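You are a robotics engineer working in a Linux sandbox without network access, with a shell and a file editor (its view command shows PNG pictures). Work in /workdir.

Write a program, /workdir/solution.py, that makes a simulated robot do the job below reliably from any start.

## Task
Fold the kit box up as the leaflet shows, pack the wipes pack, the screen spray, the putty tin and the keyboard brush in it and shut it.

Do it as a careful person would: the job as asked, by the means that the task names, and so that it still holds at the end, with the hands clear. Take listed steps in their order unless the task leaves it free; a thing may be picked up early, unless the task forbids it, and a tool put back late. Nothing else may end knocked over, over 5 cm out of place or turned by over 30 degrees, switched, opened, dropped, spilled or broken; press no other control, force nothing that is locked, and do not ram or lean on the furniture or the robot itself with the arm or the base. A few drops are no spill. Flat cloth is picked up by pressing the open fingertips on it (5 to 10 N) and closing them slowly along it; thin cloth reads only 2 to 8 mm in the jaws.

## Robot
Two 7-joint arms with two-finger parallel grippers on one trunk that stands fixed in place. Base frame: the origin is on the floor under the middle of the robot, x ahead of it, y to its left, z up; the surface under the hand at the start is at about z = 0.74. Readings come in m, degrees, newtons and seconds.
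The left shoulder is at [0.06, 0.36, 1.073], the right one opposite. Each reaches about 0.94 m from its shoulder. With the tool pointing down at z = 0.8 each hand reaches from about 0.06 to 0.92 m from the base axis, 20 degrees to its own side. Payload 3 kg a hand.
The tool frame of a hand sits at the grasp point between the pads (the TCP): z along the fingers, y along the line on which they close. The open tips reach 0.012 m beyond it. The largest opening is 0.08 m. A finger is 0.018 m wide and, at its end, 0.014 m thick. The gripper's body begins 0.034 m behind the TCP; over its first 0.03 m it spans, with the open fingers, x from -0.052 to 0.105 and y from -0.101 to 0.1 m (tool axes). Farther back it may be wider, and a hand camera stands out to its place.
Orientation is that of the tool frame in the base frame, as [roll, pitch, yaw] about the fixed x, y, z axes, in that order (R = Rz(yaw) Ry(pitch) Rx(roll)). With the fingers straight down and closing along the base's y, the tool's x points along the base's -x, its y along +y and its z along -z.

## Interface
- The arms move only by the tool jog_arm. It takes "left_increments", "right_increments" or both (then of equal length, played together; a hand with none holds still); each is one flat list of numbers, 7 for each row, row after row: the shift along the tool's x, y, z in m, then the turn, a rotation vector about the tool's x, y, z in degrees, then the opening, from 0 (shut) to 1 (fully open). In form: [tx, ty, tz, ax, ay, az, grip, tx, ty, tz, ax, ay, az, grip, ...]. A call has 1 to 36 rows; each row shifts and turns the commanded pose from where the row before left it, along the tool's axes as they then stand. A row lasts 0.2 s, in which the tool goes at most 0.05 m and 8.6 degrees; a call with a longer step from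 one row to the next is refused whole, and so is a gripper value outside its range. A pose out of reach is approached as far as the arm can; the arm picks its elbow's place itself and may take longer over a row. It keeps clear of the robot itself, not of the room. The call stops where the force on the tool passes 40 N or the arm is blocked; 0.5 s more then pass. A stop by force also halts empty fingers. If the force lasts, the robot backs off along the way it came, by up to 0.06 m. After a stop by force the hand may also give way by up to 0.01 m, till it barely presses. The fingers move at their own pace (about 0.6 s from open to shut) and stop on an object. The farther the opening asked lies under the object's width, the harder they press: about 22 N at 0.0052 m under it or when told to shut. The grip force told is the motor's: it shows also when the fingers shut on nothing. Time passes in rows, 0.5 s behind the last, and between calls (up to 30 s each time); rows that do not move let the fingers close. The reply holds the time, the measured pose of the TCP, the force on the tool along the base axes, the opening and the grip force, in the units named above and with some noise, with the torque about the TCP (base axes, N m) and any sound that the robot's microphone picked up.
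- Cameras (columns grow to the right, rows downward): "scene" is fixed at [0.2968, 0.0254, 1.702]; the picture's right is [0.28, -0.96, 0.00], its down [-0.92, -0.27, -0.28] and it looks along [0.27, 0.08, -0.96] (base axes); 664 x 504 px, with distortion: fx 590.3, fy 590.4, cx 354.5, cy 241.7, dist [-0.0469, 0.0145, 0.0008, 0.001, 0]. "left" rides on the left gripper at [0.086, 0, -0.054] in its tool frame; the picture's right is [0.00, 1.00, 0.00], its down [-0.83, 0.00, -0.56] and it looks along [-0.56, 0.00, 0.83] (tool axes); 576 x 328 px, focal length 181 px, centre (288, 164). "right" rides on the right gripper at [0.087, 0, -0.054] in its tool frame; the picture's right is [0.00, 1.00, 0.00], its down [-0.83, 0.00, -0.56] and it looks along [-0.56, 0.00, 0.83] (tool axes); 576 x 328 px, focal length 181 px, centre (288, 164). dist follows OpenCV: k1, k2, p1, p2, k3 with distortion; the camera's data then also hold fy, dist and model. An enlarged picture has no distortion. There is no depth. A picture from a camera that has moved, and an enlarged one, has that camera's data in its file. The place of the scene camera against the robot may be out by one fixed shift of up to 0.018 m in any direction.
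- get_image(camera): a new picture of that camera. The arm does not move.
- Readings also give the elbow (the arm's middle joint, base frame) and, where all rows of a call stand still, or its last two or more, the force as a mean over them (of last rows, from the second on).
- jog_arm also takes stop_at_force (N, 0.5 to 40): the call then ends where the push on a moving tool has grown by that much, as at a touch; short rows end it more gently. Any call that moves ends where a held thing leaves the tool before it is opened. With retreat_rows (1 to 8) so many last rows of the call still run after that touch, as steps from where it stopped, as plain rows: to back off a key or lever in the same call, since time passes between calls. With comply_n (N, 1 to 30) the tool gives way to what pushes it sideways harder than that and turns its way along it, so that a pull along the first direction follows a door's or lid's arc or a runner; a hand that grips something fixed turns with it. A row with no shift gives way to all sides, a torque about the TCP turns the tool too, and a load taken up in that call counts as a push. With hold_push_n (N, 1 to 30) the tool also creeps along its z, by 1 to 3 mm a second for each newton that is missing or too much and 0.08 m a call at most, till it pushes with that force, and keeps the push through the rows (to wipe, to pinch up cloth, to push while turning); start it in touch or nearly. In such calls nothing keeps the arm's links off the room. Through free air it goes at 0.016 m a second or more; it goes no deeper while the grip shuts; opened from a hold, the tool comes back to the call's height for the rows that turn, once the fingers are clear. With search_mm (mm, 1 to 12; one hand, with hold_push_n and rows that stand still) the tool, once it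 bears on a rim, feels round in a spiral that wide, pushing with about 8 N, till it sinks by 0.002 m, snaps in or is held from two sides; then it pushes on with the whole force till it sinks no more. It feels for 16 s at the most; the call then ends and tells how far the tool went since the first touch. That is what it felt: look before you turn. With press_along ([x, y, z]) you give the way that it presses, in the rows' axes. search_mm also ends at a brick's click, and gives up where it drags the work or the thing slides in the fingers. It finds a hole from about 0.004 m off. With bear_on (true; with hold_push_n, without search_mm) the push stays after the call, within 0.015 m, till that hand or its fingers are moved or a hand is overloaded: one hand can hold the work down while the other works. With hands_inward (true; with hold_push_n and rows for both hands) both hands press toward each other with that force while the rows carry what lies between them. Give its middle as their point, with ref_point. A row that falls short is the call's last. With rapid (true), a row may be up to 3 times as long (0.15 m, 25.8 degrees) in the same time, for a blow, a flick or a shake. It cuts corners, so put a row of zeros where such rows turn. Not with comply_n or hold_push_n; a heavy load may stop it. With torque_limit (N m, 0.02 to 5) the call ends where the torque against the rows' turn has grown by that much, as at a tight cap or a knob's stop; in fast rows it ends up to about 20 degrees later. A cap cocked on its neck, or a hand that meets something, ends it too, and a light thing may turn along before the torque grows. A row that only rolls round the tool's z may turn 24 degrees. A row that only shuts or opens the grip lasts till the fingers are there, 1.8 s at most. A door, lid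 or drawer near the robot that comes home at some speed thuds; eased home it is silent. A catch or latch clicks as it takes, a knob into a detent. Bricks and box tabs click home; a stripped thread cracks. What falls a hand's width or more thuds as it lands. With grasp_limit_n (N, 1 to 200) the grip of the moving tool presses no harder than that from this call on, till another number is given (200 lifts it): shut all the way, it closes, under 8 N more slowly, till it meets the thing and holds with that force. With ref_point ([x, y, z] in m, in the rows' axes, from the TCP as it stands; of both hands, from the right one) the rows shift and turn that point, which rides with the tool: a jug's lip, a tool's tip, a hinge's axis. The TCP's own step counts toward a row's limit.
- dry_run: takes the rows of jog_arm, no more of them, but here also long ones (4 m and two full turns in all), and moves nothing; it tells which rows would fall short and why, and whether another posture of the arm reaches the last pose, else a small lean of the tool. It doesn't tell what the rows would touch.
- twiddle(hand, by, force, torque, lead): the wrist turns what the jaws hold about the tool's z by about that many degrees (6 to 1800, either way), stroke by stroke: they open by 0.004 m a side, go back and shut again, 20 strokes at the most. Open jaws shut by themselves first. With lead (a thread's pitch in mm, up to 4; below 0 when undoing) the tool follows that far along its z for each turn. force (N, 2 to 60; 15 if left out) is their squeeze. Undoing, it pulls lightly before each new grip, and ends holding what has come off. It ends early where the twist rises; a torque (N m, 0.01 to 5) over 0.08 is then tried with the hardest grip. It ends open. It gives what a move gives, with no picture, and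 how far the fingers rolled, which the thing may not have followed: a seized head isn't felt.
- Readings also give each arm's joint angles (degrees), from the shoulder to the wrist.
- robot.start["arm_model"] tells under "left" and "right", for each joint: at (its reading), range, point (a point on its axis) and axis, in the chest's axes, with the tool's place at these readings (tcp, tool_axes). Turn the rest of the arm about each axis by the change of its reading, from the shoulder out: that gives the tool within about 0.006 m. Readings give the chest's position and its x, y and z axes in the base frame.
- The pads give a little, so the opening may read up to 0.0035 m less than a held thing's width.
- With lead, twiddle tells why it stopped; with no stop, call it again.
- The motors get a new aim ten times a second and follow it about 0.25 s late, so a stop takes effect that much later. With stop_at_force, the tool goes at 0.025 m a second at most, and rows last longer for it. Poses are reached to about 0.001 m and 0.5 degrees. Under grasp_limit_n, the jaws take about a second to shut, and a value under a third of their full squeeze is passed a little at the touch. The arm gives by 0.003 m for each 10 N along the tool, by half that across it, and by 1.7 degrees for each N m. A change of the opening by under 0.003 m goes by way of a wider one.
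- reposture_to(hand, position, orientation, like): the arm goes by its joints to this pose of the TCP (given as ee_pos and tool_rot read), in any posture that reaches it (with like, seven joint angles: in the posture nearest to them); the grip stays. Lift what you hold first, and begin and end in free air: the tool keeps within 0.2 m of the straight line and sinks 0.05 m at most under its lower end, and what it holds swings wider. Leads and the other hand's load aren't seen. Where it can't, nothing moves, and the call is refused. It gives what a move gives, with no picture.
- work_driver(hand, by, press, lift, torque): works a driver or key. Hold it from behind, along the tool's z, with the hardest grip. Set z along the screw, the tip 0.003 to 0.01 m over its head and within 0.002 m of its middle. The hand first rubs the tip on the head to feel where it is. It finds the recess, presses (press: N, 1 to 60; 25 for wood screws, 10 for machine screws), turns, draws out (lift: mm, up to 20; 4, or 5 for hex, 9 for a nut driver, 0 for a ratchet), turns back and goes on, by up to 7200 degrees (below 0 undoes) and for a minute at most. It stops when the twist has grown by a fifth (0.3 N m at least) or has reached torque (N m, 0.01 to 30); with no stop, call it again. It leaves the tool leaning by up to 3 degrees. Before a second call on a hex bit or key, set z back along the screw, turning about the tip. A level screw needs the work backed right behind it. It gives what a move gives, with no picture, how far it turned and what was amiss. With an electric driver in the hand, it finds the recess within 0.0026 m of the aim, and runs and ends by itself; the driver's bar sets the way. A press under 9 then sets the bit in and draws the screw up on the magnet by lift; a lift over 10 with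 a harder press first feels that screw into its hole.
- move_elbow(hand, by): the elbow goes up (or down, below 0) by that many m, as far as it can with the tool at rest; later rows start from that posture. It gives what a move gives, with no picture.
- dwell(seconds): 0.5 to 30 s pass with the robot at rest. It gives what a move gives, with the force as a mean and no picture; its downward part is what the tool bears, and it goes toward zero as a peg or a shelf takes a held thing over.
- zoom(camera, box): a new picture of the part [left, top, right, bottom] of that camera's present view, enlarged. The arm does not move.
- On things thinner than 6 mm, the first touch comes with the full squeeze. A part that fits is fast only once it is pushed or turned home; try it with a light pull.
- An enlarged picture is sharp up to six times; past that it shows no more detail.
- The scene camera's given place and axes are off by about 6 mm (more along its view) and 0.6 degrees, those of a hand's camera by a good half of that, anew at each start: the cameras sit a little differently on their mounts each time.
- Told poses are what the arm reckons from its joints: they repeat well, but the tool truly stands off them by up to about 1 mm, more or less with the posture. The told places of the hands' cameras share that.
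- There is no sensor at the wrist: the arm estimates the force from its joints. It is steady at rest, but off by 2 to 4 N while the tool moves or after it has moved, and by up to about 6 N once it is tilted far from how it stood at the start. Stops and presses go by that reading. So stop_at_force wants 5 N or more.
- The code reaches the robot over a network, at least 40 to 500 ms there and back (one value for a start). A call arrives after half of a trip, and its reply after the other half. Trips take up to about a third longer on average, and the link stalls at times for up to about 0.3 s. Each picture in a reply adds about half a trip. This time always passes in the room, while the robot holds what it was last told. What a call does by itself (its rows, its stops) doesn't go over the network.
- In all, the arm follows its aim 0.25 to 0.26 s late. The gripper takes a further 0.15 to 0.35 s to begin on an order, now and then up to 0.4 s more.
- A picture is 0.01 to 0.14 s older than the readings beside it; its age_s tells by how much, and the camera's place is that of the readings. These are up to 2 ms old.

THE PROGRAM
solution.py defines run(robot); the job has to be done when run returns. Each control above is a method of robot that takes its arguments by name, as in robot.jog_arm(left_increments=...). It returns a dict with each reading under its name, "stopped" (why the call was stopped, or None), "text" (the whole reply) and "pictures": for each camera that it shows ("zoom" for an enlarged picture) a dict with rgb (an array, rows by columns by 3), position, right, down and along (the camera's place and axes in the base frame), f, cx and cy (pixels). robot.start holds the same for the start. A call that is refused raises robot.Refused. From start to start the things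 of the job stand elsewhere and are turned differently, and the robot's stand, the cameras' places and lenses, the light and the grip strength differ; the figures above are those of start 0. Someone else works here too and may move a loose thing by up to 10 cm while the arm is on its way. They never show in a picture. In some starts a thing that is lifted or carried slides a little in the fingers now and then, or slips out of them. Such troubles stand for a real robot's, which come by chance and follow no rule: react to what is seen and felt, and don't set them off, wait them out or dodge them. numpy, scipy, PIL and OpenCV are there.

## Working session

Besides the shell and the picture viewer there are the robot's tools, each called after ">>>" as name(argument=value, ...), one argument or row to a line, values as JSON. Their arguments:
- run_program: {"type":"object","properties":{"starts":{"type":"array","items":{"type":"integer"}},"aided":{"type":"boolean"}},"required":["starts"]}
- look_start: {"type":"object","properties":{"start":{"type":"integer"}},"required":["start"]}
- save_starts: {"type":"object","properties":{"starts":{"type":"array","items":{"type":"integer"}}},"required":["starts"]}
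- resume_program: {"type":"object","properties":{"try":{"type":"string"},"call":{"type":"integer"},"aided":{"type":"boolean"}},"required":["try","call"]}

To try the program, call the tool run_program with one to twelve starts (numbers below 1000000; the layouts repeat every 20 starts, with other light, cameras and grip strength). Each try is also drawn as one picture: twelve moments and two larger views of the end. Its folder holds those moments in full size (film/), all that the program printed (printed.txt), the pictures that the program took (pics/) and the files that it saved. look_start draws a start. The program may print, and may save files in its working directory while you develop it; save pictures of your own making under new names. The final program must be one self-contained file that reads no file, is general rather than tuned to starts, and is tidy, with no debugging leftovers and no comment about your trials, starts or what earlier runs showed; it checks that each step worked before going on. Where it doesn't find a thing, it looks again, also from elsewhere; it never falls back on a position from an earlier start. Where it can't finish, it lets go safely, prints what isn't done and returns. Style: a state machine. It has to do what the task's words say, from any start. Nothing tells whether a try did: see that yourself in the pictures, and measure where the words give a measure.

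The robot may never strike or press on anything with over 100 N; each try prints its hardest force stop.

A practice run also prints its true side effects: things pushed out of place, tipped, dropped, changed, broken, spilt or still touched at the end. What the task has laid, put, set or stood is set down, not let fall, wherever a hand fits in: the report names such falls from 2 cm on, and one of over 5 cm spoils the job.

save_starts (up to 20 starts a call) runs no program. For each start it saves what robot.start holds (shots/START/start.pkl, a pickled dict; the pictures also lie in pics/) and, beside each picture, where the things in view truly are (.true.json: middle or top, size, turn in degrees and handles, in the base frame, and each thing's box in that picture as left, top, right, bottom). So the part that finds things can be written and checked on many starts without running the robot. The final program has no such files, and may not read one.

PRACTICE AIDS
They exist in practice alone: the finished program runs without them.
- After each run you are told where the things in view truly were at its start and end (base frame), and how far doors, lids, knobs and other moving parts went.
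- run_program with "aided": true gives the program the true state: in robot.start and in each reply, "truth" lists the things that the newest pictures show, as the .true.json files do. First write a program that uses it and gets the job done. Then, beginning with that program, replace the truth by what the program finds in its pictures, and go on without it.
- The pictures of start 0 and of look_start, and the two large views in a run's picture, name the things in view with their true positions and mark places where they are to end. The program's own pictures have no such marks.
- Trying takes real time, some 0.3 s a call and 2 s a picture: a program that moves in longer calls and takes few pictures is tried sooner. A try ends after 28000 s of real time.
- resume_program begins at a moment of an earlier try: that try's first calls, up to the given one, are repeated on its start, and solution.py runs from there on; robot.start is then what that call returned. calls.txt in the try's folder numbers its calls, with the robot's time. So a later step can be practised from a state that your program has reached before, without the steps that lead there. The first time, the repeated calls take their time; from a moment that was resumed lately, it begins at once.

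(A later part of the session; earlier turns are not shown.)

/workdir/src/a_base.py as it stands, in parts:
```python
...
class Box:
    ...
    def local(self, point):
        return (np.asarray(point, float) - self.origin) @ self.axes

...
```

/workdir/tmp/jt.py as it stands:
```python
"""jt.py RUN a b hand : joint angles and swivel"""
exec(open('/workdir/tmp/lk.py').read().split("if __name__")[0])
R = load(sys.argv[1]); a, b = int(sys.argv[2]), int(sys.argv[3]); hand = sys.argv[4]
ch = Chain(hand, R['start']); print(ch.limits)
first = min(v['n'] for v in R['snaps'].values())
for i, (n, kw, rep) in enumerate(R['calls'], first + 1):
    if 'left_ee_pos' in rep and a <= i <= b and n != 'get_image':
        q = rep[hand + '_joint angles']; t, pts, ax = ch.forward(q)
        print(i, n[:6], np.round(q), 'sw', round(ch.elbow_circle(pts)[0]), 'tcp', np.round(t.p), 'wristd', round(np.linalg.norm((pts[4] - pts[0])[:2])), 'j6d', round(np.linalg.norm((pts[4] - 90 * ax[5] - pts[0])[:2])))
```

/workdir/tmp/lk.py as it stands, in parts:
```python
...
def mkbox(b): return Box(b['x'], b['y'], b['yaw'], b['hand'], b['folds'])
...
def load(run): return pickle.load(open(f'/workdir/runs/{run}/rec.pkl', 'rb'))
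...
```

>>> run_program(
  starts=[14,15,16,18,19],
  aided=true,
)

```text
start 14: the program ran to its end; ended at 686 s after 406 calls; force stops 0; side effects: none; picture: runs/089_start14/film.png
truly, at the start (base frame, m): kit box middle [0.475, 0.051, 0.741], turned 24.0 degrees; wipes pack middle [0.723, 0.116, 0.75], turned -92.0 degrees; kit box inside top [0.474, 0.052, 0.743], turned 24.0 degrees; screen spray middle [0.613, 0.313, 0.75], turned -12.0 degrees; putty tin middle [0.714, -0.045, 0.75], turned 1.0 degrees; keyboard brush middle [0.724, 0.031, 0.749], turned -1.0 degrees; kit box wall top middle [0.531, -0.074, 0.741], turned to -0.0 degrees (shut 90.0, open 0.0); kit box inner wall middle [0.542, -0.099, 0.741], turned to -0.0 degrees (shut 90.0, open 0.0); kit box front wall middle [0.519, -0.049, 0.741], turned to -0.0 degrees (shut 90.0, open 0.0); kit box right lid wing middle [0.473, 0.286, 0.741], turned to 0.0 degrees (shut 90.0, open 0.0); kit box left front ear middle [0.425, -0.092, 0.741], turned to -0.0 degrees (shut 90.0, open 0.0); kit box right back ear middle [0.526, 0.192, 0.741], turned to 0.0 degrees (shut 90.0, open 0.0); kit box right front ear middle [0.614, -0.008, 0.741], turned to -0.0 degrees (shut 90.0, open 0.0); kit box left side middle [0.38, 0.009, 0.741], turned to 0.0 degrees (shut 90.0, open 0.0); kit box lid middle [0.389, 0.245, 0.741], turned to -0.0 degrees (shut 90.0, open 0.0); kit box right side middle [0.57, 0.093, 0.741], turned to -0.0 degrees (shut 90.0, open 0.0)
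truly, at the end (base frame, m): kit box inside top [0.511, -0.14, 0.743], turned -8.0 degrees; kit box wall top middle [0.499, -0.222, 0.791], turned to 89.1 degrees (shut 90.0, open 0.0); kit box lid middle [0.511, -0.137, 0.787], turned to 92.1 degrees (shut 90.0, open 0.0); kit box inner wall middle [0.499, -0.219, 0.766], turned to 90.1 degrees (shut 90.0, open 0.0); kit box front wall middle [0.498, -0.226, 0.766], turned to 89.4 degrees (shut 90.0, open 0.0); kit box left lid wing middle [0.436, -0.129, 0.768], turned to 87.8 degrees (shut 90.0, open 0.0); kit box right side middle [0.589, -0.153, 0.766], turned to 89.5 degrees (shut 90.0, open 0.0); kit box left side middle [0.432, -0.131, 0.766], turned to 89.5 degrees (shut 90.0, open 0.0); kit box back wall middle [0.522, -0.059, 0.766], turned to 90.3 degrees (shut 90.0, open 0.0); folded teal t-shirt middle [0.564, -0.429, 0.769], turned -89.0 degrees; folded teal t-shirt middle [0.569, -0.422, 0.75], turned -91.0 degrees; box leaflet middle [0.93, 0.058, 0.873], turned -94.0 degrees
truly, parts that move: kit box wall top turns from 90 (shut) to 0 (open) degrees: -0 at the start, -0 to 97 on the way, 89.1 at the end; kit box inner wall turns from 90 (shut) to 0 (open) degrees: -0 at the start, -0 to 110 on the way, 90.1 at the end; kit box front wall turns from 90 (shut) to 0 (open) degrees: -0 at the start, -0 to 90.5 on the way, 89.4 at the end; kit box right lid wing turns from 90 (shut) to 0 (open) degrees: 0 at the start, -0.1 to 172 on the way, 92.2 at the end; kit box left front ear turns from 90 (shut) to 0 (open) degrees: -0 at the start, -43.2 to 138.5 on the way, 89.6 at the end; kit box right back ear turns from 90 (shut) to 0 (open) degrees: 0 at the start, -35.9 to 172 on the way, 84.1 at the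 end; kit box right front ear turns from 90 (shut) to 0 (open) degrees: -0 at the start, -35.3 to 141.7 on the way, 89.6 at the end; kit box left side turns from 90 (shut) to 0 (open) degrees: 0 at the start, -0.1 to 152.1 on the way, 89.5 at the end
survey: a move ended early: out of reach
letting go: a move ended early: out of reach
survey: a move ended early: out of reach
letting go: a move ended early: out of reach
TROUBLE survey a move ended early: out of reach
TROUBLE survey a move ended early: out of reach
su0! su15! su30 pb45 ssw45 fsw86 ffe99 sfw117 rfw134 lfw139 mr154 fbe170 slf190 clf238(gap17) rbw261 pt281 pt293 cp299 pt302 pt314 cp320 pt323 pt335 cp341 pt344 pt356 cp362 tts365 sl378 cl403

start 15: the program ran to its end; ended at 835 s after 445 calls; force stops 0; side effects: none; picture: runs/089_start15/film.png
truly, at the start (base frame, m): kit box middle [0.556, -0.095, 0.741], turned 22.0 degrees; wipes pack middle [0.729, 0.03, 0.75], turned -102.0 degrees; kit box inside top [0.556, -0.094, 0.743], turned 22.0 degrees; screen spray middle [0.626, 0.234, 0.75], turned 144.0 degrees; putty tin middle [0.761, -0.228, 0.75], turned -134.0 degrees; keyboard brush middle [0.789, -0.095, 0.749], turned 40.0 degrees; kit box right lid wing middle [0.562, 0.14, 0.741], turned to 0.0 degrees (shut 90.0, open 0.0); kit box left front ear middle [0.502, -0.236, 0.741], turned to -0.0 degrees (shut 90.0, open 0.0); kit box inner wall middle [0.618, -0.247, 0.741], turned to 0.0 degrees (shut 90.0, open 0.0); folded teal t-shirt middle [0.614, -0.479, 0.769], turned -89.0 degrees; kit box wall top middle [0.608, -0.222, 0.741], turned to -0.0 degrees (shut 90.0, open 0.0); kit box lid middle [0.476, 0.101, 0.741], turned to -0.0 degrees (shut 90.0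, open 0.0); kit box front wall middle [0.597, -0.196, 0.741], turned to -0.0 degrees (shut 90.0, open 0.0); kit box right back ear middle [0.611, 0.044, 0.741], turned to 0.0 degrees (shut 90.0, open 0.0); kit box lid flap middle [0.439, 0.193, 0.741], turned to 0.0 degrees (shut 90.0, open 0.0); folded teal t-shirt middle [0.619, -0.472, 0.75], turned -91.0 degrees
truly, at the end (base frame, m): kit box inside top [0.525, -0.167, 0.743], turned -8.0 degrees; kit box wall top middle [0.514, -0.249, 0.791], turned to 89.5 degrees (shut 90.0, open 0.0); kit box lid middle [0.525, -0.164, 0.787], turned to 92.1 degrees (shut 90.0, open 0.0); kit box inner wall middle [0.514, -0.245, 0.766], turned to 89.6 degrees (shut 90.0, open 0.0); kit box front wall middle [0.513, -0.252, 0.766], turned to 89.4 degrees (shut 90.0, open 0.0); kit box left lid wing middle [0.451, -0.156, 0.768], turned to 87.8 degrees (shut 90.0, open 0.0); kit box left side middle [0.446, -0.158, 0.766], turned to 89.5 degrees (shut 90.0, open 0.0); kit box right side middle [0.603, -0.18, 0.766], turned to 90.2 degrees (shut 90.0, open 0.0); kit box back wall middle [0.536, -0.086, 0.766], turned to 90.4 degrees (shut 90.0, open 0.0); folded teal t-shirt middle [0.614, -0.479, 0.769], turned -89.0 degrees; folded teal t-shirt middle [0.619, -0.472, 0.75], turned -91.0 degrees; box leaflet middle [0.951, -0.029, 0.873], turned -93.0 degrees
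truly, parts that move: kit box right lid wing turns from 90 (shut) to 0 (open) degrees: 0 at the start, 0 to 172 on the way, 93.1 at the end; kit box left front ear turns from 90 (shut) to 0 (open) degrees: -0 at the start, -25.8 to 140.5 on the way, 89.6 at the end; kit box inner wall turns from 90 (shut) to 0 (open) degrees: 0 at the start, 0 to 108.6 on the way, 89.6 at the end; kit box wall top turns from 90 (shut) to 0 (open) degrees: -0 at the start, -0 to 98 on the way, 89.5 at the end; kit box lid turns from 90 (shut) to 0 (open) degrees: -0 at the start, -2.6 to 92.1 on the way, 92.1 at the end; kit box front wall turns from 90 (shut) to 0 (open) degrees: -0 at the start, -0 to 90.5 on the way, 89.4 at the end; kit box right back ear turns from 90 (shut) to 0 (open) degrees: 0 at the start, -55.6 to 169.3 on the way, 85.7 at the end; kit box lid flap turns from 90 (shut) to 0 (open) degrees: 0 at the start, 0 to 172 on the way, 98.2 at the end
pack thing: a move ended early: out of reach
TROUBLE pack_thing a move ended early: out of reach
su0 pb15 ssw15 fsw74 ffe87 sfw107 rfw123 lfw128 mr147 fbe163 slf181 clf231(gap18) rbw255 pt274 pt297 cp303 pt306 pt318 cp324 pt327 pt343! ts349 cp353 pt356 pt372 cp378 pt382 pt394 cp400 tts403 sl417 cl442

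start 16: the program ran to its end; ended at 659 s after 380 calls; force stops 0; side effects: none; picture: runs/089_start16/film.png
truly, at the start (base frame, m): kit box middle [0.497, 0.02, 0.741], turned 6.0 degrees; wipes pack middle [0.663, 0.161, 0.75], turned -61.0 degrees; kit box inside top [0.497, 0.021, 0.743], turned 6.0 degrees; screen spray middle [0.718, 0.34, 0.75], turned -12.0 degrees; putty tin middle [0.688, -0.12, 0.75], turned -137.0 degrees; keyboard brush middle [0.727, 0.009, 0.749], turned -146.0 degrees; kit box inner wall middle [0.513, -0.144, 0.741], turned to 0.0 degrees (shut 90.0, open 0.0); kit box wall top middle [0.511, -0.116, 0.741], turned to -0.0 degrees (shut 90.0, open 0.0); kit box front wall middle [0.508, -0.089, 0.741], turned to -0.0 degrees (shut 90.0, open 0.0); kit box left front ear middle [0.405, -0.1, 0.741], turned to -0.0 degrees (shut 90.0, open 0.0); kit box right front ear middle [0.611, -0.08, 0.741], turned to -0.0 degrees (shut 90.0, open 0.0); kit box lid flap middle [0.467, 0.329, 0.741], turned to 0.0 degrees (shut 90.0, open 0.0); kit box lid middle [0.477, 0.231, 0.741], turned to 0.0 degrees (shut 90.0, open 0.0); kit box right lid wing middle [0.569, 0.243, 0.741], turned to 0.0 degrees (shut 90.0, open 0.0); kit box left side middle [0.394, 0.01, 0.741], turned to -0.0 degrees (shut 90.0, open 0.0); kit box left lid wing middle [0.383, 0.225, 0.741], turned to 0.0 degrees (shut 90.0, open 0.0)
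truly, at the end (base frame, m): kit box inside top [0.535, -0.053, 0.743], turned -8.0 degrees; kit box wall top middle [0.523, -0.135, 0.791], turned to 88.2 degrees (shut 90.0, open 0.0); kit box lid middle [0.535, -0.05, 0.787], turned to 92.1 degrees (shut 90.0, open 0.0); kit box inner wall middle [0.523, -0.131, 0.767], turned to 91.0 degrees (shut 90.0, open 0.0); kit box front wall middle [0.522, -0.138, 0.766], turned to 89.4 degrees (shut 90.0, open 0.0); kit box left lid wing middle [0.46, -0.042, 0.768], turned to 87.8 degrees (shut 90.0, open 0.0); kit box left side middle [0.456, -0.044, 0.766], turned to 89.5 degrees (shut 90.0, open 0.0); kit box right side middle [0.613, -0.066, 0.766], turned to 89.5 degrees (shut 90.0, open 0.0); kit box back wall middle [0.546, 0.028, 0.766], turned to 90.4 degrees (shut 90.0, open 0.0); folded teal t-shirt middle [0.564, -0.379, 0.769], turned -89.0 degrees; folded teal t-shirt middle [0.569, -0.372, 0.75], turned -91.0 degrees; box leaflet middle [0.913, 0.167, 0.873], turned -91.0 degrees
truly, parts that move: kit box inner wall turns from 90 (shut) to 0 (open) degrees: 0 at the start, 0 to 110.5 on the way, 91 at the end; kit box wall top turns from 90 (shut) to 0 (open) degrees: -0 at the start, -0 to 97 on the way, 88.2 at the end; kit box front wall turns from 90 (shut) to 0 (open) degrees: -0 at the start, -0.1 to 91.1 on the way, 89.4 at the end; kit box left front ear turns from 90 (shut) to 0 (open) degrees: -0 at the start, -46.7 to 138.4 on the way, 89.6 at the end; kit box right front ear turns from 90 (shut) to 0 (open) degrees: -0 at the start, -37.3 to 140.1 on the way, 89.6 at the end; kit box lid flap turns from 90 (shut) to 0 (open) degrees: 0 at the start, 0 to 172 on the way, 98 at the end;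 kit box lid turns from 90 (shut) to 0 (open) degrees: 0 at the start, -2.4 to 92.1 on the way, 92.1 at the end; kit box right lid wing turns from 90 (shut) to 0 (open) degrees: 0 at the start, 0 to 172 on the way, 92.4 at the end

su0 pb15 ssw15 fsw52 ffe65 sfw85 rfw104 lfw110 mr130 fbe146 slf165 clf213(gap17) rbw237 pt256 pt268 cp274 pt277 pt289 cp295 pt298 pt310 cp316 pt319 pt331 cp337 tts340 sl352 cl377

start 18: the program ran to its end; ended at 582 s after 356 calls; force stops 0; side effects: kit putty is still touched; picture: runs/089_start18/film.png
truly, at the start (base frame, m): kit box middle [0.449, -0.073, 0.741], turned 22.0 degrees; wipes pack middle [0.732, -0.048, 0.75], turned -117.0 degrees; kit box inside top [0.448, -0.072, 0.743], turned 22.0 degrees; screen spray middle [0.716, 0.177, 0.75], turned 2.0 degrees; putty tin middle [0.653, -0.125, 0.75], turned 5.0 degrees; keyboard brush middle [0.658, 0.069, 0.749], turned -92.0 degrees; kit box right lid wing middle [0.454, 0.161, 0.741], turned to 0.0 degrees (shut 90.0, open 0.0); kit box inner wall middle [0.511, -0.225, 0.741], turned to 0.0 degrees (shut 90.0, open 0.0); kit box wall top middle [0.501, -0.2, 0.741], turned to -0.0 degrees (shut 90.0, open 0.0); kit box right back ear middle [0.504, 0.066, 0.741], turned to 0.0 degrees (shut 90.0, open 0.0); kit box front wall middle [0.49, -0.174, 0.741], turned to -0.0 degrees (shut 90.0, open 0.0); kit box right front ear middle [0.586, -0.136, 0.741], turned to -0.0 degrees (shut 90.0, open 0.0); kit box left front ear middle [0.395, -0.214, 0.741], turned to -0.0 degrees (shut 90.0, open 0.0); kit box lid middle [0.369, 0.123, 0.741], turned to -0.0 degrees (shut 90.0, open 0.0); kit box lid flap middle [0.331, 0.214, 0.741],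 turned to 0.0 degrees (shut 90.0, open 0.0); folded teal t-shirt middle [0.514, -0.479, 0.769], turned -89.0 degrees
truly, at the end (base frame, m): kit box middle [0.451, -0.069, 0.741], turned 0.0 degrees; wipes pack middle [0.732, -0.048, 0.75], turned -117.0 degrees; kit box inside top [0.451, -0.067, 0.743], turned 0.0 degrees; screen spray middle [0.716, 0.177, 0.75], turned 2.0 degrees; putty tin middle [0.503, -0.038, 0.765], turned -54.0 degrees; keyboard brush middle [0.489, -0.097, 0.752], turned 0.0 degrees; kit box right side middle [0.53, -0.068, 0.766], turned to 90.1 degrees (shut 90.0, open 0.0); kit box right back ear middle [0.503, 0.013, 0.766], turned to 88.0 degrees (shut 90.0, open 0.0); kit box back wall middle [0.451, 0.037, 0.753], turned to 29.0 degrees (shut 90.0, open 0.0); kit box left back ear middle [0.399, 0.012, 0.766], turned to 89.3 degrees (shut 90.0, open 0.0); kit box inner wall middle [0.452, -0.146, 0.766], turned to 90.3 degrees (shut 90.0, open 0.0); kit box wall top middle [0.452, -0.15, 0.791], turned to 88.9 degrees (shut 90.0, open 0.0); kit box left side middle [0.372, -0.069, 0.766], turned to 89.2 degrees (shut 90.0, open 0.0); kit box right lid wing middle [0.525, 0.123, 0.821], turned to 92.1 degrees (shut 90.0, open 0.0); kit box lid middle [0.451, 0.128, 0.802], turned to -1.1 degrees (shut 90.0, open 0.0); kit box left lid wing middle [0.363, 0.124, 0.816], turned to 46.3 degrees (shut 90.0, open 0.0)
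truly, parts that move: kit box right lid wing turns from 90 (shut) to 0 (open) degrees: 0 at the start, -0.1 to 172 on the way, 92.1 at the end; kit box inner wall turns from 90 (shut) to 0 (open) degrees: 0 at the start, 0 to 108.8 on the way, 90.3 at the end; kit box wall top turns from 90 (shut) to 0 (open) degrees: -0 at the start, -0 to 97.2 on the way, 88.9 at the end; kit box right back ear turns from 90 (shut) to 0 (open) degrees: 0 at the start, -51.5 to 169.9 on the way, 88 at the end; kit box front wall turns from 90 (shut) to 0 (open) degrees: -0 at the start, -0.1 to 90.5 on the way, 89.4 at the end; kit box right front ear turns from 90 (shut) to 0 (open) degrees: -0 at the start, -51.1 to 141.6 on the way, 89.6 at the end; kit box left front ear turns from 90 (shut) to 0 (open) degrees: -0 at the start, -27.8 to 140.5 on the way, 89.6 at the end; kit box lid turns from 90 (shut) to 0 (open) degrees: -0 at the start, -3.3 to 9.3 on the way, -1.1 at the end
pack thing: the putty tin met something on its way down
pack thing: the putty tin met something on its way down
TROUBLE pack_thing the putty tin met something on its way down
TROUBLE pack_thing the putty tin met something on its way down
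TROUBLE pack_thing the putty tin met something on its way down
su0 pb15 ssw15 fsw71 ffe84 sfw103 rfw120 lfw125 mr140 fbe156 slf174 clf222(gap17) rbw245 pt265 pt277 cp283 pt286 pt298! ts307 cp310 pt313 pt325! ts334 cp337 pt340 pt352!

start 19: the program ran to its end; ended at 639 s after 380 calls; force stops 0; side effects: none; picture: runs/089_start19/film.png
truly, at the start (base frame, m): kit box middle [0.475, -0.047, 0.741], turned 25.0 degrees; wipes pack middle [0.694, 0.06, 0.75], turned 177.0 degrees; kit box inside top [0.474, -0.045, 0.743], turned 25.0 degrees; screen spray middle [0.66, 0.167, 0.75], turned -56.0 degrees; putty tin middle [0.693, -0.278, 0.75], turned 128.0 degrees; keyboard brush middle [0.682, -0.092, 0.749], turned 72.0 degrees; kit box right lid wing middle [0.469, 0.188, 0.741], turned to 0.0 degrees (shut 90.0, open 0.0); kit box inner wall middle [0.544, -0.196, 0.741], turned to 0.0 degrees (shut 90.0, open 0.0); kit box left front ear middle [0.427, -0.19, 0.741], turned to -0.0 degrees (shut 90.0, open 0.0); kit box wall top middle [0.532, -0.171, 0.741], turned to -0.0 degrees (shut 90.0, open 0.0); kit box right back ear middle [0.524, 0.095, 0.741], turned to 0.0 degrees (shut 90.0, open 0.0); kit box front wall middle [0.521, -0.146, 0.741], turned to -0.0 degrees (shut 90.0, open 0.0); kit box lid middle [0.386, 0.146, 0.741], turned to 0.0 degrees (shut 90.0, open 0.0); kit box right front ear middle [0.615, -0.103, 0.741], turned to -0.0 degrees (shut 90.0, open 0.0); kit box right side middle [0.569, -0.003, 0.741], turned to -0.0 degrees (shut 90.0, open 0.0); kit box left side middle [0.381, -0.09, 0.741], turned to -0.0 degrees (shut 90.0, open 0.0)
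truly, at the end (base frame, m): kit box inside top [0.511, -0.14, 0.743], turned -8.0 degrees; kit box wall top middle [0.5, -0.222, 0.791], turned to 88.6 degrees (shut 90.0, open 0.0); kit box lid middle [0.512, -0.137, 0.787], turned to 92.1 degrees (shut 90.0, open 0.0); kit box inner wall middle [0.5, -0.218, 0.766], turned to 90.6 degrees (shut 90.0, open 0.0); kit box front wall middle [0.499, -0.226, 0.766], turned to 89.4 degrees (shut 90.0, open 0.0); kit box left lid wing middle [0.437, -0.129, 0.768], turned to 87.8 degrees (shut 90.0, open 0.0); kit box left side middle [0.433, -0.131, 0.766], turned to 89.5 degrees (shut 90.0, open 0.0); kit box right side middle [0.59, -0.153, 0.766], turned to 89.5 degrees (shut 90.0, open 0.0); kit box back wall middle [0.523, -0.059, 0.766], turned to 90.3 degrees (shut 90.0, open 0.0); box leaflet middle [0.865, -0.019, 0.873], turned -88.0 degrees; folded teal t-shirt middle [0.514, -0.529, 0.769], turned -89.0 degrees; folded teal t-shirt middle [0.519, -0.522, 0.75], turned -91.0 degrees
truly, parts that move: kit box right lid wing turns from 90 (shut) to 0 (open) degrees: 0 at the start, 0 to 172 on the way, 92.3 at the end; kit box inner wall turns from 90 (shut) to 0 (open) degrees: 0 at the start, 0 to 109.3 on the way, 90.6 at the end; kit box left front ear turns from 90 (shut) to 0 (open) degrees: -0 at the start, -42.2 to 141.6 on the way, 89.6 at the end; kit box wall top turns from 90 (shut) to 0 (open) degrees: -0 at the start, -0 to 97.5 on the way, 88.6 at the end; kit box right back ear turns from 90 (shut) to 0 (open) degrees: 0 at the start, -37.3 to 171.6 on the way, 84.3 at the end; kit box front wall turns from 90 (shut) to 0 (open) degrees: -0 at the start, -0 to 90.5 on the way, 89.4 at the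 end; kit box lid turns from 90 (shut) to 0 (open) degrees: 0 at the start, -2.7 to 92.1 on the way, 92.1 at the end; kit box right front ear turns from 90 (shut) to 0 (open) degrees: -0 at the start, -36.8 to 137.8 on the way, 89.6 at the end

su0 pb15 ssw15 fsw53 ffe66 sfw85 rfw101 lfw106 mr126 fbe142 slf162 clf211(gap18) rbw234 pt254 pt266 cp272 pt275 pt287 cp293 pt296 pt309 cp315 pt318 pt330 cp336 tts339 sl352 cl377
```

```bash
cd /workdir && python3 tmp/cl.py 089_start18 286 312 | cut -c1-200; tail -32 runs/089_start18/log.txt | cut -c1-260
```

```text
290 jog13 F[-0.6 -71.5 192.1][-0 -1 0]w80 D[-19.5 537.8 239.6][-0 0 0]w80 bac=29 box=[0 -2 1] fbe=88 flw=92 fro=89 fs=90 inn=90 lid=-1 nbe=89 ns=89 rim=89 tilt=0
291 jog11 F[191.3 -64.4 192.7][-1 -1 -2]w80 D[-19 537.4 239.8][1 0 -1]w80 bac=29 box=[0 -2 1] fbe=88 fla=98 flw=92 fro=89 fs=90 inn=90 ns=89 rim=89 tilt=0
292 jog4 F[192.2 -64.1 73.9][0 0 1]w80 D[-19.1 537.4 239.8][0 -0 -1]w80 bac=29 box=[0 -2 1] fbe=88 flw=92 fro=89 fs=90 inn=90 nbe=89 ns=89 rim=89 tilt=0
294 jog3 F[191.1 -66.4 38.5][-2 -2 -0]w80 D[-19.1 537.4 239.8][-0 0 -1]w80
295 jog5 F[190.8 -66.2 18.9][1 0 2]w80 D[-19 537.4 239.7][0 1 -1]w80
296 jog2 F[190.9 -66.3 19 ][1 0 2]w51 D[-19 537.3 239.7][0 0 -1]w80
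297 jog2 F[190.9 -66.2 19.1][1 0 1]w44 D[-19 537.4 239.7][0 0 -1]w80
298 jog3 F[191.5 -65.7 36.5][-1 -0 -1]w44 D[-19 537.4 239.4][1 0 -1]w80
299 jog10 F[44.4 29.7 80 ][1 -1 1]w44 D[-19.2 537.5 239.4][-0 0 -1]w80 bac=29 box=[0 -2 1] fbe=88 flw=92 fro=89 fs=90 inn=90 lid=-1 nbe=89 ns=89 rim=89 tilt=0
301 jog1 F[61 30 80.3][-0 -0 -1]w44 D[-19.1 537.2 239.5][-0 0 -1]w80
302 jog19 F[61.2 30.8 22.1][-1 -0 2]w44 D[-19.1 537.4 239.5][-1 -0 0]w80
303 jog1 F[61.2 30.7 22.1][-1 -0 2]w44 D[-19.1 537.4 239.5][-0 0 1]w80
304 jog26 F[191.6 -66.4 50 ][-1 1 -0]w44 D[-19.2 537.5 239.4][0 -1 -0]w80 bac=29 box=[0 -2 1] fbe=88 flw=92 fro=89 fs=90 inn=90 nbe=89 ns=89 rim=89 tilt=0
305 jog8 F[191.5 -66.4 19.9][-2 1 0]w44 D[-19.1 537.4 239.4][0 -0 -0]w80
306 jog2 F[191.5 -66.5 20 ][-1 1 0]w50 D[-19.1 537.3 239.5][0 -1 -0]w80
307 jog13 F[191.1 -67.1 203.1][-1 -0 -0]w50 D[-19 537.3 239.4][0 -1 1]w80 bac=29 box=[0 -2 1] fbe=88 fla=98 flw=92 fro=89 fs=90 inn=90 ns=89 rim=89 tilt=0
308 jog13 F[-0.3 -70.3 193.6][0 -0 0]w80 D[-0.2 209.4 192 ][0 1 -1]w80 bac=29 box=[0 -2 1] fla=98 flw=92 fro=89 fs=90 inn=90 lid=-1 nlw=46 ns=89 rim=89 tilt=0
311 jog2 F[0.2 -70.3 192.1][-0 0 -0]w80 D[-0.3 209.7 192.4][0 0 -1]w80
== check_packing #283-286 t=469 gap 167('block', 'block') fmax 1 sw[64, 56]
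  things #289 kb[ 39. -28.]e[1. 2.] pt[191. -65.]e[8. 6.] ss[265. 244.]e[-1.  0.] wp[281.  19.]e[-0.  0.]
  things #293 pt[191. -66.]e[8. 5.] ss[266. 247.]e[0. 3.] wp[284.  19.]e[2. 0.]
== pick_thing #286-298 t=488 gap 434('bar', 'bar') fmax 2 sw[65, 48]
   ! 302 ["stopped in row 17 (right hand): the force on the tool changed by as much as was asked; the commanded pose now lies on the row's line, as far along as the tool got"]
TROUBLE pack_thing the putty tin met something on its way down
 at #302 t=495 F[61 31 22][-1 -0 2]w44 D[-19 537 240][-1 -0 0]w80 ba=29 fbe=88 fw=90 fw=92 fr=89 in=90 li=-1 nbe=89 nw=89 ri=89 box[ 0.2 -1.7  1. ] tilt0
== pack_thing #298-302 t=495 gap 335('bar', 'bar') fmax 2 sw[65, 44]
  look #310 sh0.93/541 at 451,-67,0 err[-0.2  1.5] 0.1 ba=28/29 fl=98/98 fbe=91 fw=91/92 nbe=94 nw=47/46
== take_stock #307-310 t=512 gap 166('block', 'block') fmax 1 sw[63, 56]
  look #313 sh0.95/541 at 451,-67,0 err[-0.4  1.8] 0.1 ba=28/29 fl=99/98 fbe=91 fw=92/92 nbe=95 nw=46/46
  things #313 kb[ 40. -28.]e[1. 2.] pt[192. -64.]e[9. 5.] ss[265. 244.]e[-1.  0.] wp[281.  19.]e[-0.  0.]
== check_packing #310-313 t=514 gap 166('block', 'block') fmax 1 sw[63, 56]
  things #316 kb[ 39. -28.]e[1. 1.] pt[192. -64.]e[8. 5.] ss[264. 244.]e[-1.  0.] wp[281.  19.]e[-0.  0.]
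  things #320 pt[192. -65.]e[9. 4.] ss[266. 247.]e[0. 3.] wp[283.  19.]e[2. 0.]
== pick_thing #313-325 t=531 gap 434('bar', 'bar') fmax 3 sw[65, 49]
   ! 329 ["stopped in row 16 (right hand): the force on the tool changed by as much as was asked; the commanded pose now lies on the row's line, as far along as the tool got"]
TROUBLE pack_thing the putty tin met something on its way down
 at #329 t=539 F[62 30 22][-0 1 2]w43 D[-19 538 240][-0 -0 1]w80 ba=29 fbe=88 fw=90 fw=92 fr=89 in=90 li=-1 nbe=89 nw=89 ri=89 box[ 0.4 -1.8  1. ] tilt0
== pack_thing #325-329 t=539 gap 335('bar', 'bar') fmax 3 sw[64, 45]
  look #337 sh0.93/540 at 451,-67,0 err[-0.5  1.8] 0.0 ba=28/29 fl=99/98 fbe=91 fw=92/92 nbe=96 nw=47/46
== take_stock #334-337 t=556 gap 165('block', 'block') fmax 2 sw[63, 57]
  look #340 sh0.92/540 at 451,-67,0 err[-0.3  1.6] 0.1 ba=28/29 fl=98/98 fbe=91 fw=91/92 nbe=97 nw=47/46
  things #340 kb[ 39. -29.]e[1. 1.] pt[191. -60.]e[9. 5.] ss[265. 244.]e[-0.  0.] wp[281.  19.]e[0. 0.]
== check_packing #337-340 t=557 gap 166('block', 'block') fmax 1 sw[63, 57]
  things #343 kb[ 39. -29.]e[1. 1.] pt[191. -60.]e[8. 5.] ss[265. 244.]e[-1.  0.] wp[281.  19.]e[-0.  0.]
  things #347 pt[191. -61.]e[9. 4.] ss[266. 248.]e[1. 4.] wp[283.  20.]e[2. 1.]
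== pick_thing #340-352 t=575 gap 428('bar', 'bar') fmax 2 sw[63, 49]
   ! 356 ["stopped in row 17 (right hand): the force on the tool changed by as much as was asked; the commanded pose now lies on the row's line, as far along as the tool got"]
TROUBLE pack_thing the putty tin met something on its way down
 at #356 t=582 F[62 30 22][-0 0 1]w44 D[-17 538 239][0 -0 1]w80 ba=29 fbe=88 fw=90 fw=92 fr=89 in=90 li=-1 nbe=89 nw=89 ri=89 box[ 0.3 -1.6  1. ] tilt0
== pack_thing #352-356 t=582 gap 336('bar', 'bar') fmax 1 sw[63, 46]
```

```bash
cd /workdir && head -12 runs/089_start14/log.txt | cut -c1-330; python3 tmp/jt.py 089_start14 1 16 right; python3 tmp/jt.py 089_start14 1 16 left; grep -n -A3 -B6 TROUBLE runs/089_start15/log.txt | cut -c1-300
```

```text
   ! 13 ["left hand out of reach, approached as far as the arm can: row 1 (row 1: the arm would meet the robot's body; short by 0.009 m and 8.0 degrees)"]
TROUBLE survey a move ended early: out of reach
 at #13 t=25 F[-4 -130 117][-0 -1 -0]w80 D[1 276 112][-0 -2 0]w80  box[-18.8   1.6   1. ] tilt0
== survey #0-13 t=25 gap 69('bar', 'bar') fmax 3 sw[73, 53]
   ! 14 ["left hand out of reach, approached as far as the arm can: row 1 (row 1: the arm would meet the robot's body; short by 0.013 m and 0.0 degrees)"]
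   ! 28 ["left hand out of reach, approached as far as the arm can: row 1 (row 1: the arm would meet the robot's body; short by 0.004 m and 3.0 degrees)"]
TROUBLE survey a move ended early: out of reach
 at #28 t=47 F[-2 -131 119][-0 1 -1]w80 D[-2 272 115][-1 -2 -0]w80  box[-18.8   1.6   1. ] tilt0
== survey #15-28 t=47 gap 69('bar', 'bar') fmax 3 sw[72, 52]
   ! 29 ["left hand out of reach, approached as far as the arm can: row 1 (row 1: the arm would meet the robot's body; short by 0.015 m and 0.0 degrees)"]
  things #45 kb[ 220. -118.]e[2. 3.] pt[ 180. -185.]e[3. 1.] ss[232. 183.]e[-0.  1.] wp[253. -40.]e[1. 2.]
== survey #30-45 t=72 gap 69('bar', 'bar') fmax 2 sw[22, 37]
[[-164.  -99. -164.    6. -164.  -33. -209.]
 [ 164.   99.  164.  174.  164.  179.  119.]]
1 repost [ 26.  -5.   5. 124.   0.  60.  30.] sw 0 tcp [ 507.  -96. 1069.] wristd 431 j6d 439
2 repost [-128.   52.  112.  151.  -53.   67.   23.] sw 51 tcp [ 430. -470.  981.] wristd 322 j6d 395
4 jog_ar [-31.  52.  78. 116. -58.  66. -40.] sw 51 tcp [521.  -8. 931.] wristd 511 j6d 575
7 jog_ar [ -27.   64.   82.  104.  -66.   77. -130.] sw 64 tcp [562.  10. 940.] wristd 557 j6d 621
10 jog_ar [-35.  58.  71. 118. -67.  60. -42.] sw 53 tcp [545. -67. 851.] wristd 503 j6d 572
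13 jog_ar [-35.  57.  72. 119. -66.  60. -34.] sw 53 tcp [541. -65. 857.] wristd 501 j6d 570
14 jog_ar [-35.  57.  72. 119. -66.  60. -34.] sw 53 tcp [540. -63. 857.] wristd 501 j6d 570
15 jog_ar [-41.  52.  82. 119. -58.  67. -37.] sw 52 tcp [540. -64. 942.] wristd 497 j6d 562
16 repost [-41.  52.  82. 119. -58.  67. -37.] sw 52 tcp [540. -64. 942.] wristd 497 j6d 562
[[-164.  -99. -164.    6. -164.  -33. -209.]
 [ 164.   99.  164.  174.  164.  179.  119.]]
1 repost [-128.   52.  112.  151.  -52.   67.   23.] sw 51 tcp [429. 469. 980.] wristd 322 j6d 261
2 repost [-128.   52.  112.  151.  -52.   67.   23.] sw 51 tcp [429. 470. 980.] wristd 323 j6d 261
4 jog_ar [-94.  50. 106. 156. -59.  60.  -8.] sw 49 tcp [411. 251. 932.] wristd 308 j6d 242
7 jog_ar [-88.  64. 101. 148. -67.  73. -97.] sw 64 tcp [453. 269. 942.] wristd 348 j6d 276
10 jog_ar [-99.  73.  88. 161. -86.  74.  -6.] sw 73 tcp [386. 311. 852.] wristd 285 j6d 206
13 jog_ar [-99.  73.  88. 161. -86.  74.  -6.] sw 73 tcp [386. 311. 852.] wristd 285 j6d 206
14 jog_ar [-99.  73.  88. 161. -86.  74.  -6.] sw 73 tcp [385. 311. 852.] wristd 285 j6d 205
15 jog_ar [-99.  73.  88. 161. -86.  74.  -6.] sw 73 tcp [385. 311. 852.] wristd 285 j6d 205
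16 repost [-128.   52.  112.  151.  -52.   67.   23.] sw 51 tcp [430. 470. 980.] wristd 323 j6d 261
56-== check_packing #324-327 t=608 gap 167('block', 'block') fmax 2 sw[55, 60]
57-  things #330 kb[ 39. -30.]e[-1.  2.] pt[47. 30.]e[-1.  0.] wp[210. 197.]e[ 0. -1.]
58-  things #334 kb[ 40. -26.]e[1. 6.] pt[47. 33.]e[-0.  2.] ss[105. 401.]e[0. 0.] wp[209. 198.]e[-1.  0.]
59-  things #338 ss[105. 400.]e[ 0. -0.] wp[209. 198.]e[-1.  0.]
60-== pick_thing #327-343 t=636 gap 570('upper', 'upper') fmax 3 sw[65, 56]
61-   ! 344 ['left hand out of reach, approached as far as the arm can: row 22 (row 22: the arm is stretched; short by 0.007 m and 3.0 degrees)']
62:TROUBLE pack_thing a move ended early: out of reach
63- at #344 t=641 F[-86 -305 240][-2 1 -0]w79 D[201 68 81][1 1 -0]w30 ba=33 fbe=86 fw=90 fw=93 fr=89 in=91 li=-1 nbe=90 ri=88 box[ 0.7 -0.2  1. ] tilt0
64-== pack_thing #343-344 t=641 gap 261('j6', 'bar') fmax 2 sw[-127, 56]
65-   ! 347 ["stopped in row 8 (left hand): the force on the tool changed by as much as was asked; the commanded pose now lies on the row's line, as far along as the tool got"]
```

View /workdir/runs/089_start18/film.png

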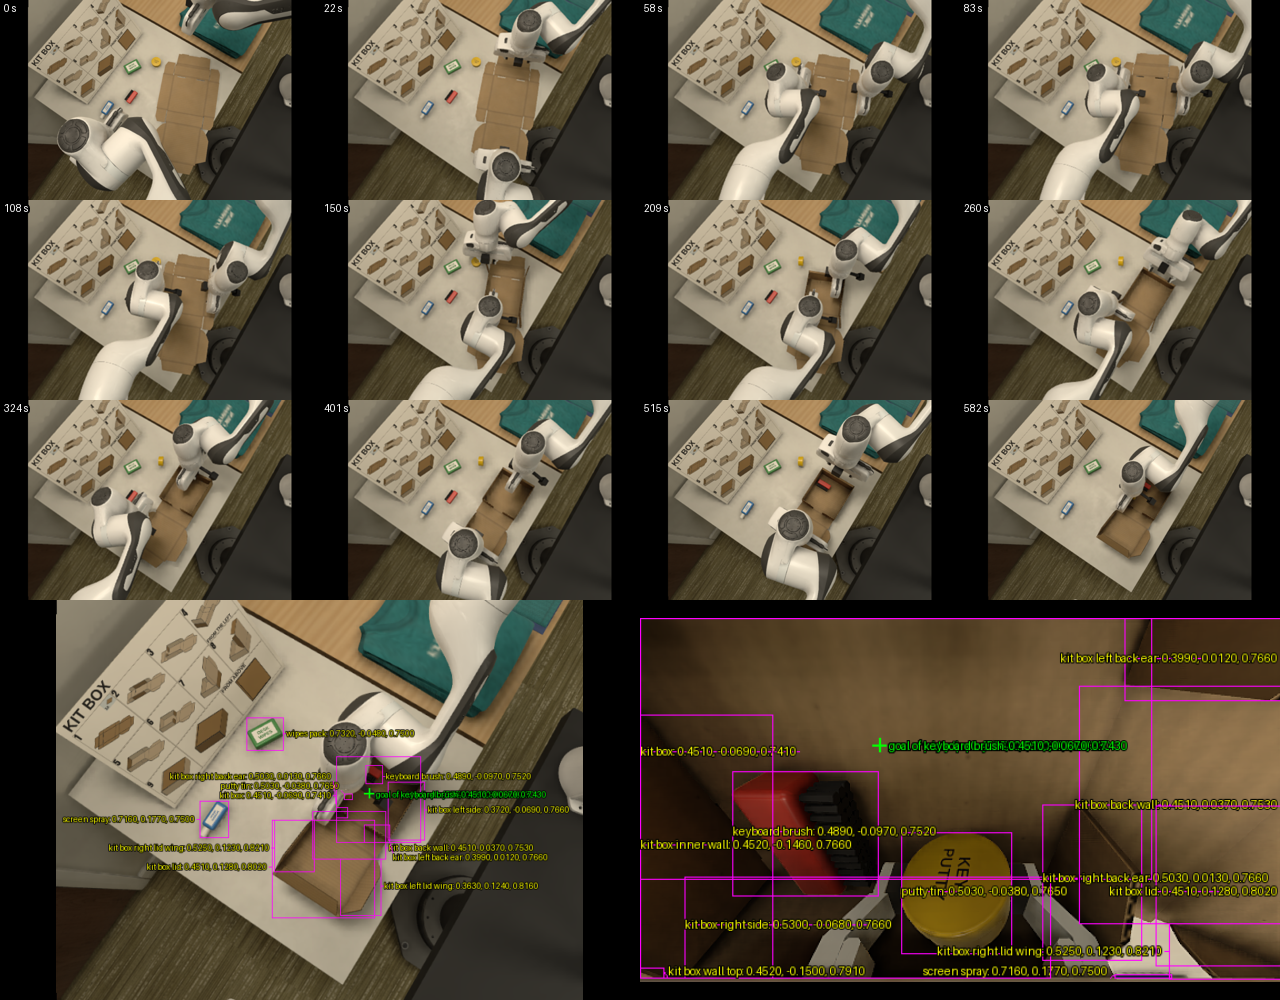

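```bash
cd /workdir && cat > tmp/tr.py <<'E'
"""tr.py RUN name : when a thing's true place changes"""
exec(open('/workdir/tmp/lk.py').read().split("if __name__")[0])
R = load(sys.argv[1]); name = sys.argv[2]
box = [mkbox(v['box']) for v in R['snaps'].values() if v['box']][0]
first = min(v['n'] for v in R['snaps'].values()); last=None; lasti=None
for i, (n, kw, rep) in enumerate(R['calls'], first + 1):
    for L in R['looks']:
        if L['n'] == i: box = mkbox(L['after'])
    for t in rep.get('truth') or []:
        if t['name']==name:
            v=(tuple(np.round(np.array(t['centre'])*1000)), t.get('yaw'), t.get('tilt'))
            if v!=last: print(i, f'(last seen {lasti})', v, box.local(np.array(t['centre'])*1000).round())
            last=v; lasti=i
E
python3 tmp/tr.py 089_start18 "putty tin" | sed 's/np.float64//g' | head -20
```

```text
1 (last seen None) (((653.0), (-125.0), (750.0)), 5.0, 0) [ 170. -126.   10.]
94 (last seen 93) (((654.0), (-124.0), (750.0)), 5.0, 0) [ 147. -129.   10.]
95 (last seen 94) (((634.0), (-138.0), (762.0)), -44.0, 86) [ 123. -134.   22.]
297 (last seen 296) (((633.0), (-136.0), (762.0)), -45.0, 86) [182. -69.  22.]
298 (last seen 297) (((634.0), (-135.0), (779.0)), -45.0, 86) [183. -68.  39.]
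299 (last seen 298) (((486.0), (-38.0), (823.0)), -59.0, 86) [35. 29. 83.]
301 (last seen 300) (((503.0), (-38.0), (823.0)), -59.0, 86) [52. 29. 83.]
302 (last seen 301) (((503.0), (-37.0), (765.0)), -59.0, 86) [52. 30. 25.]
304 (last seen 303) (((634.0), (-136.0), (792.0)), -45.0, 86) [183. -69.  52.]
305 (last seen 304) (((634.0), (-136.0), (763.0)), -45.0, 86) [183. -69.  23.]
306 (last seen 305) (((634.0), (-136.0), (762.0)), -46.0, 86) [183. -69.  22.]
324 (last seen 323) (((634.0), (-135.0), (762.0)), -48.0, 86) [183. -68.  22.]
325 (last seen 324) (((633.0), (-136.0), (780.0)), -48.0, 86) [182. -69.  40.]
326 (last seen 325) (((486.0), (-37.0), (823.0)), -63.0, 86) [35. 30. 83.]
328 (last seen 327) (((503.0), (-38.0), (823.0)), -64.0, 86) [52. 29. 83.]
329 (last seen 328) (((503.0), (-38.0), (765.0)), -64.0, 86) [52. 29. 25.]
331 (last seen 330) (((634.0), (-134.0), (791.0)), -49.0, 86) [183. -67.  51.]
332 (last seen 331) (((634.0), (-134.0), (762.0)), -48.0, 86) [183. -67.  22.]
333 (last seen 332) (((633.0), (-132.0), (761.0)), -37.0, 86) [182. -65.  21.]
351 (last seen 350) (((633.0), (-131.0), (762.0)), -40.0, 86) [182. -64.  22.]
```

```bash
cd /workdir && python3 tmp/cl.py 089_start18 84 100 | cut -c1-220; sed -n 1,8p runs/089_start18/log.txt | cut -c1-200; grep -n "table" tmp/pl.py | head -5
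```

```text
85 jog5 F[-45.6 -129.6 151.5][-1 1 -0]w70 D[40.8 140.9 151.4][1 -1 -0]w70 box=[1 -2 1] fbe=-25 flw=1 nbe=-13 nfe=-13 ns=88 tilt=0
86 jog12 F[-0.2 -150.5 121.8][-1 -1 0]w44 D[42.6 115.6 97.8][-1 -0 1]w80 box=[1 -2 1] fbe=-25 ffe=-25 flw=1 fs=92 nfe=-13 tilt=0
89 jog5 F[-0.3 -150.6 121.1][-0 -0 -0]w44 D[41.5 115.6 17 ][-0 -0 -0]w80 box=[0 -1 1] fbe=-25 flw=1 fs=92 nbe=-13 nfe=-13 tilt=0
90 jog4 F[-0.4 -150.6 121.2][0 -0 0]w44 D[41.5 115.5 15 ][-1 3 11]w80 box=[0 -1 1] fbe=-25 flw=1 fs=91 nbe=-13 nfe=-13 tilt=0
91 jog2 F[-0.5 -150.5 121.2][0 -0 0]w44 D[41.5 115.4 14.9][-1 4 14]w80
92 jog2 F[-0.5 -150.5 121.2][-0 -1 0]w44 D[41.5 115.4 14.9][-1 5 17]w80
93 jog4 F[90.7 -123.1 66.6][-0 2 1]w44 D[41.6 115 14.9][-1 4 16]w80 box=[-0 -2 1] fbe=-25 ffe=-25 flw=1 fs=91 nbe=-13 tilt=0
94 jog3 F[92.6 -123.4 35.7][-10 -1 28]w43 D[41.6 115 14.9][0 3 15]w80
95 jog17 F[24 -64.1 29.3][-1 -0 1]w30 D[41.6 114.9 14.9][-1 3 16]w80 box=[-0 -2 1] fbe=-25 ffe=142 flw=1 fs=86 nfe=-13 tilt=0
96 jog7 F[27.8 -120.6 80.9][0 2 -1]w30 D[41.6 114.9 14.9][-0 3 16]w80 box=[-0 -2 1] fbe=-25 ffe=76 flw=1 fs=86 nfe=-13 tilt=0
97 jog4 F[-85.2 -129.3 65.2][-2 2 2]w44 D[41.7 114.9 15.1][0 2 16]w80 box=[-0 -2 1] fbe=-25 flw=1 fs=86 nbe=-13 nfe=-13 tilt=0
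98 jog3 F[-84.7 -128.8 21.7][-0 2 1]w44 D[41.7 114.9 15.1][0 2 16]w80 box=[-0 -2 1] fbe=-25 flw=1 fs=86 nfe=-13 ns=88 tilt=0
99 jog17 F[-23.9 -64.1 28.6][-0 1 -0]w30 D[41.8 114.8 15.1][0 2 16]w80 box=[-0 -2 1] fbe=-25 ffe=76 flw=1 nfe=140 ns=84 tilt=0
100 jog7 F[-27.5 -120.1 81.3][1 0 -2]w30 D[41.8 114.7 15.1][1 2 15]w80 box=[-0 -2 1] fbe=-25 ffe=76 flw=1 fs=86 nfe=73 tilt=0
  things #15 kb[251.  52.]e[3. 1.] pt[ 170. -125.]e[-0.  1.] ss[342. 130.]e[-0.  0.] wp[271. -84.]e[-1.  1.]
== survey #0-15 t=25 gap 67('bar', 'bar') fmax 3 sw[20, 40]
== place_blank #15-15 t=25 gap 999() fmax 0 sw[20, 40]
  look #20 sh0.97/275 at 448,-72,22 err[-0.2  1. ] -0.0 
  look #36 sh0.98/283 at 450,-71,22 err[1.3 1.6] -0.7 fw=6/8
  look #39 sh0.98/281 at 450,-71,22 err[1.2 1.4] -0.7 fw=6/8
  look #55 sh0.91/262 at 454,-71,23 err[ 1.8 -0.1] -0.0 fw=12/14
  look #58 sh0.93/260 at 453,-71,23 err[1.6 0.6] -0.1 fw=13/14
4:POSES = pickle.load(open('/workdir/tmp/truth.pkl', 'rb'))['poses']; TB = pickle.load(open('/workdir/tmp/tables.pkl', 'rb'))
```

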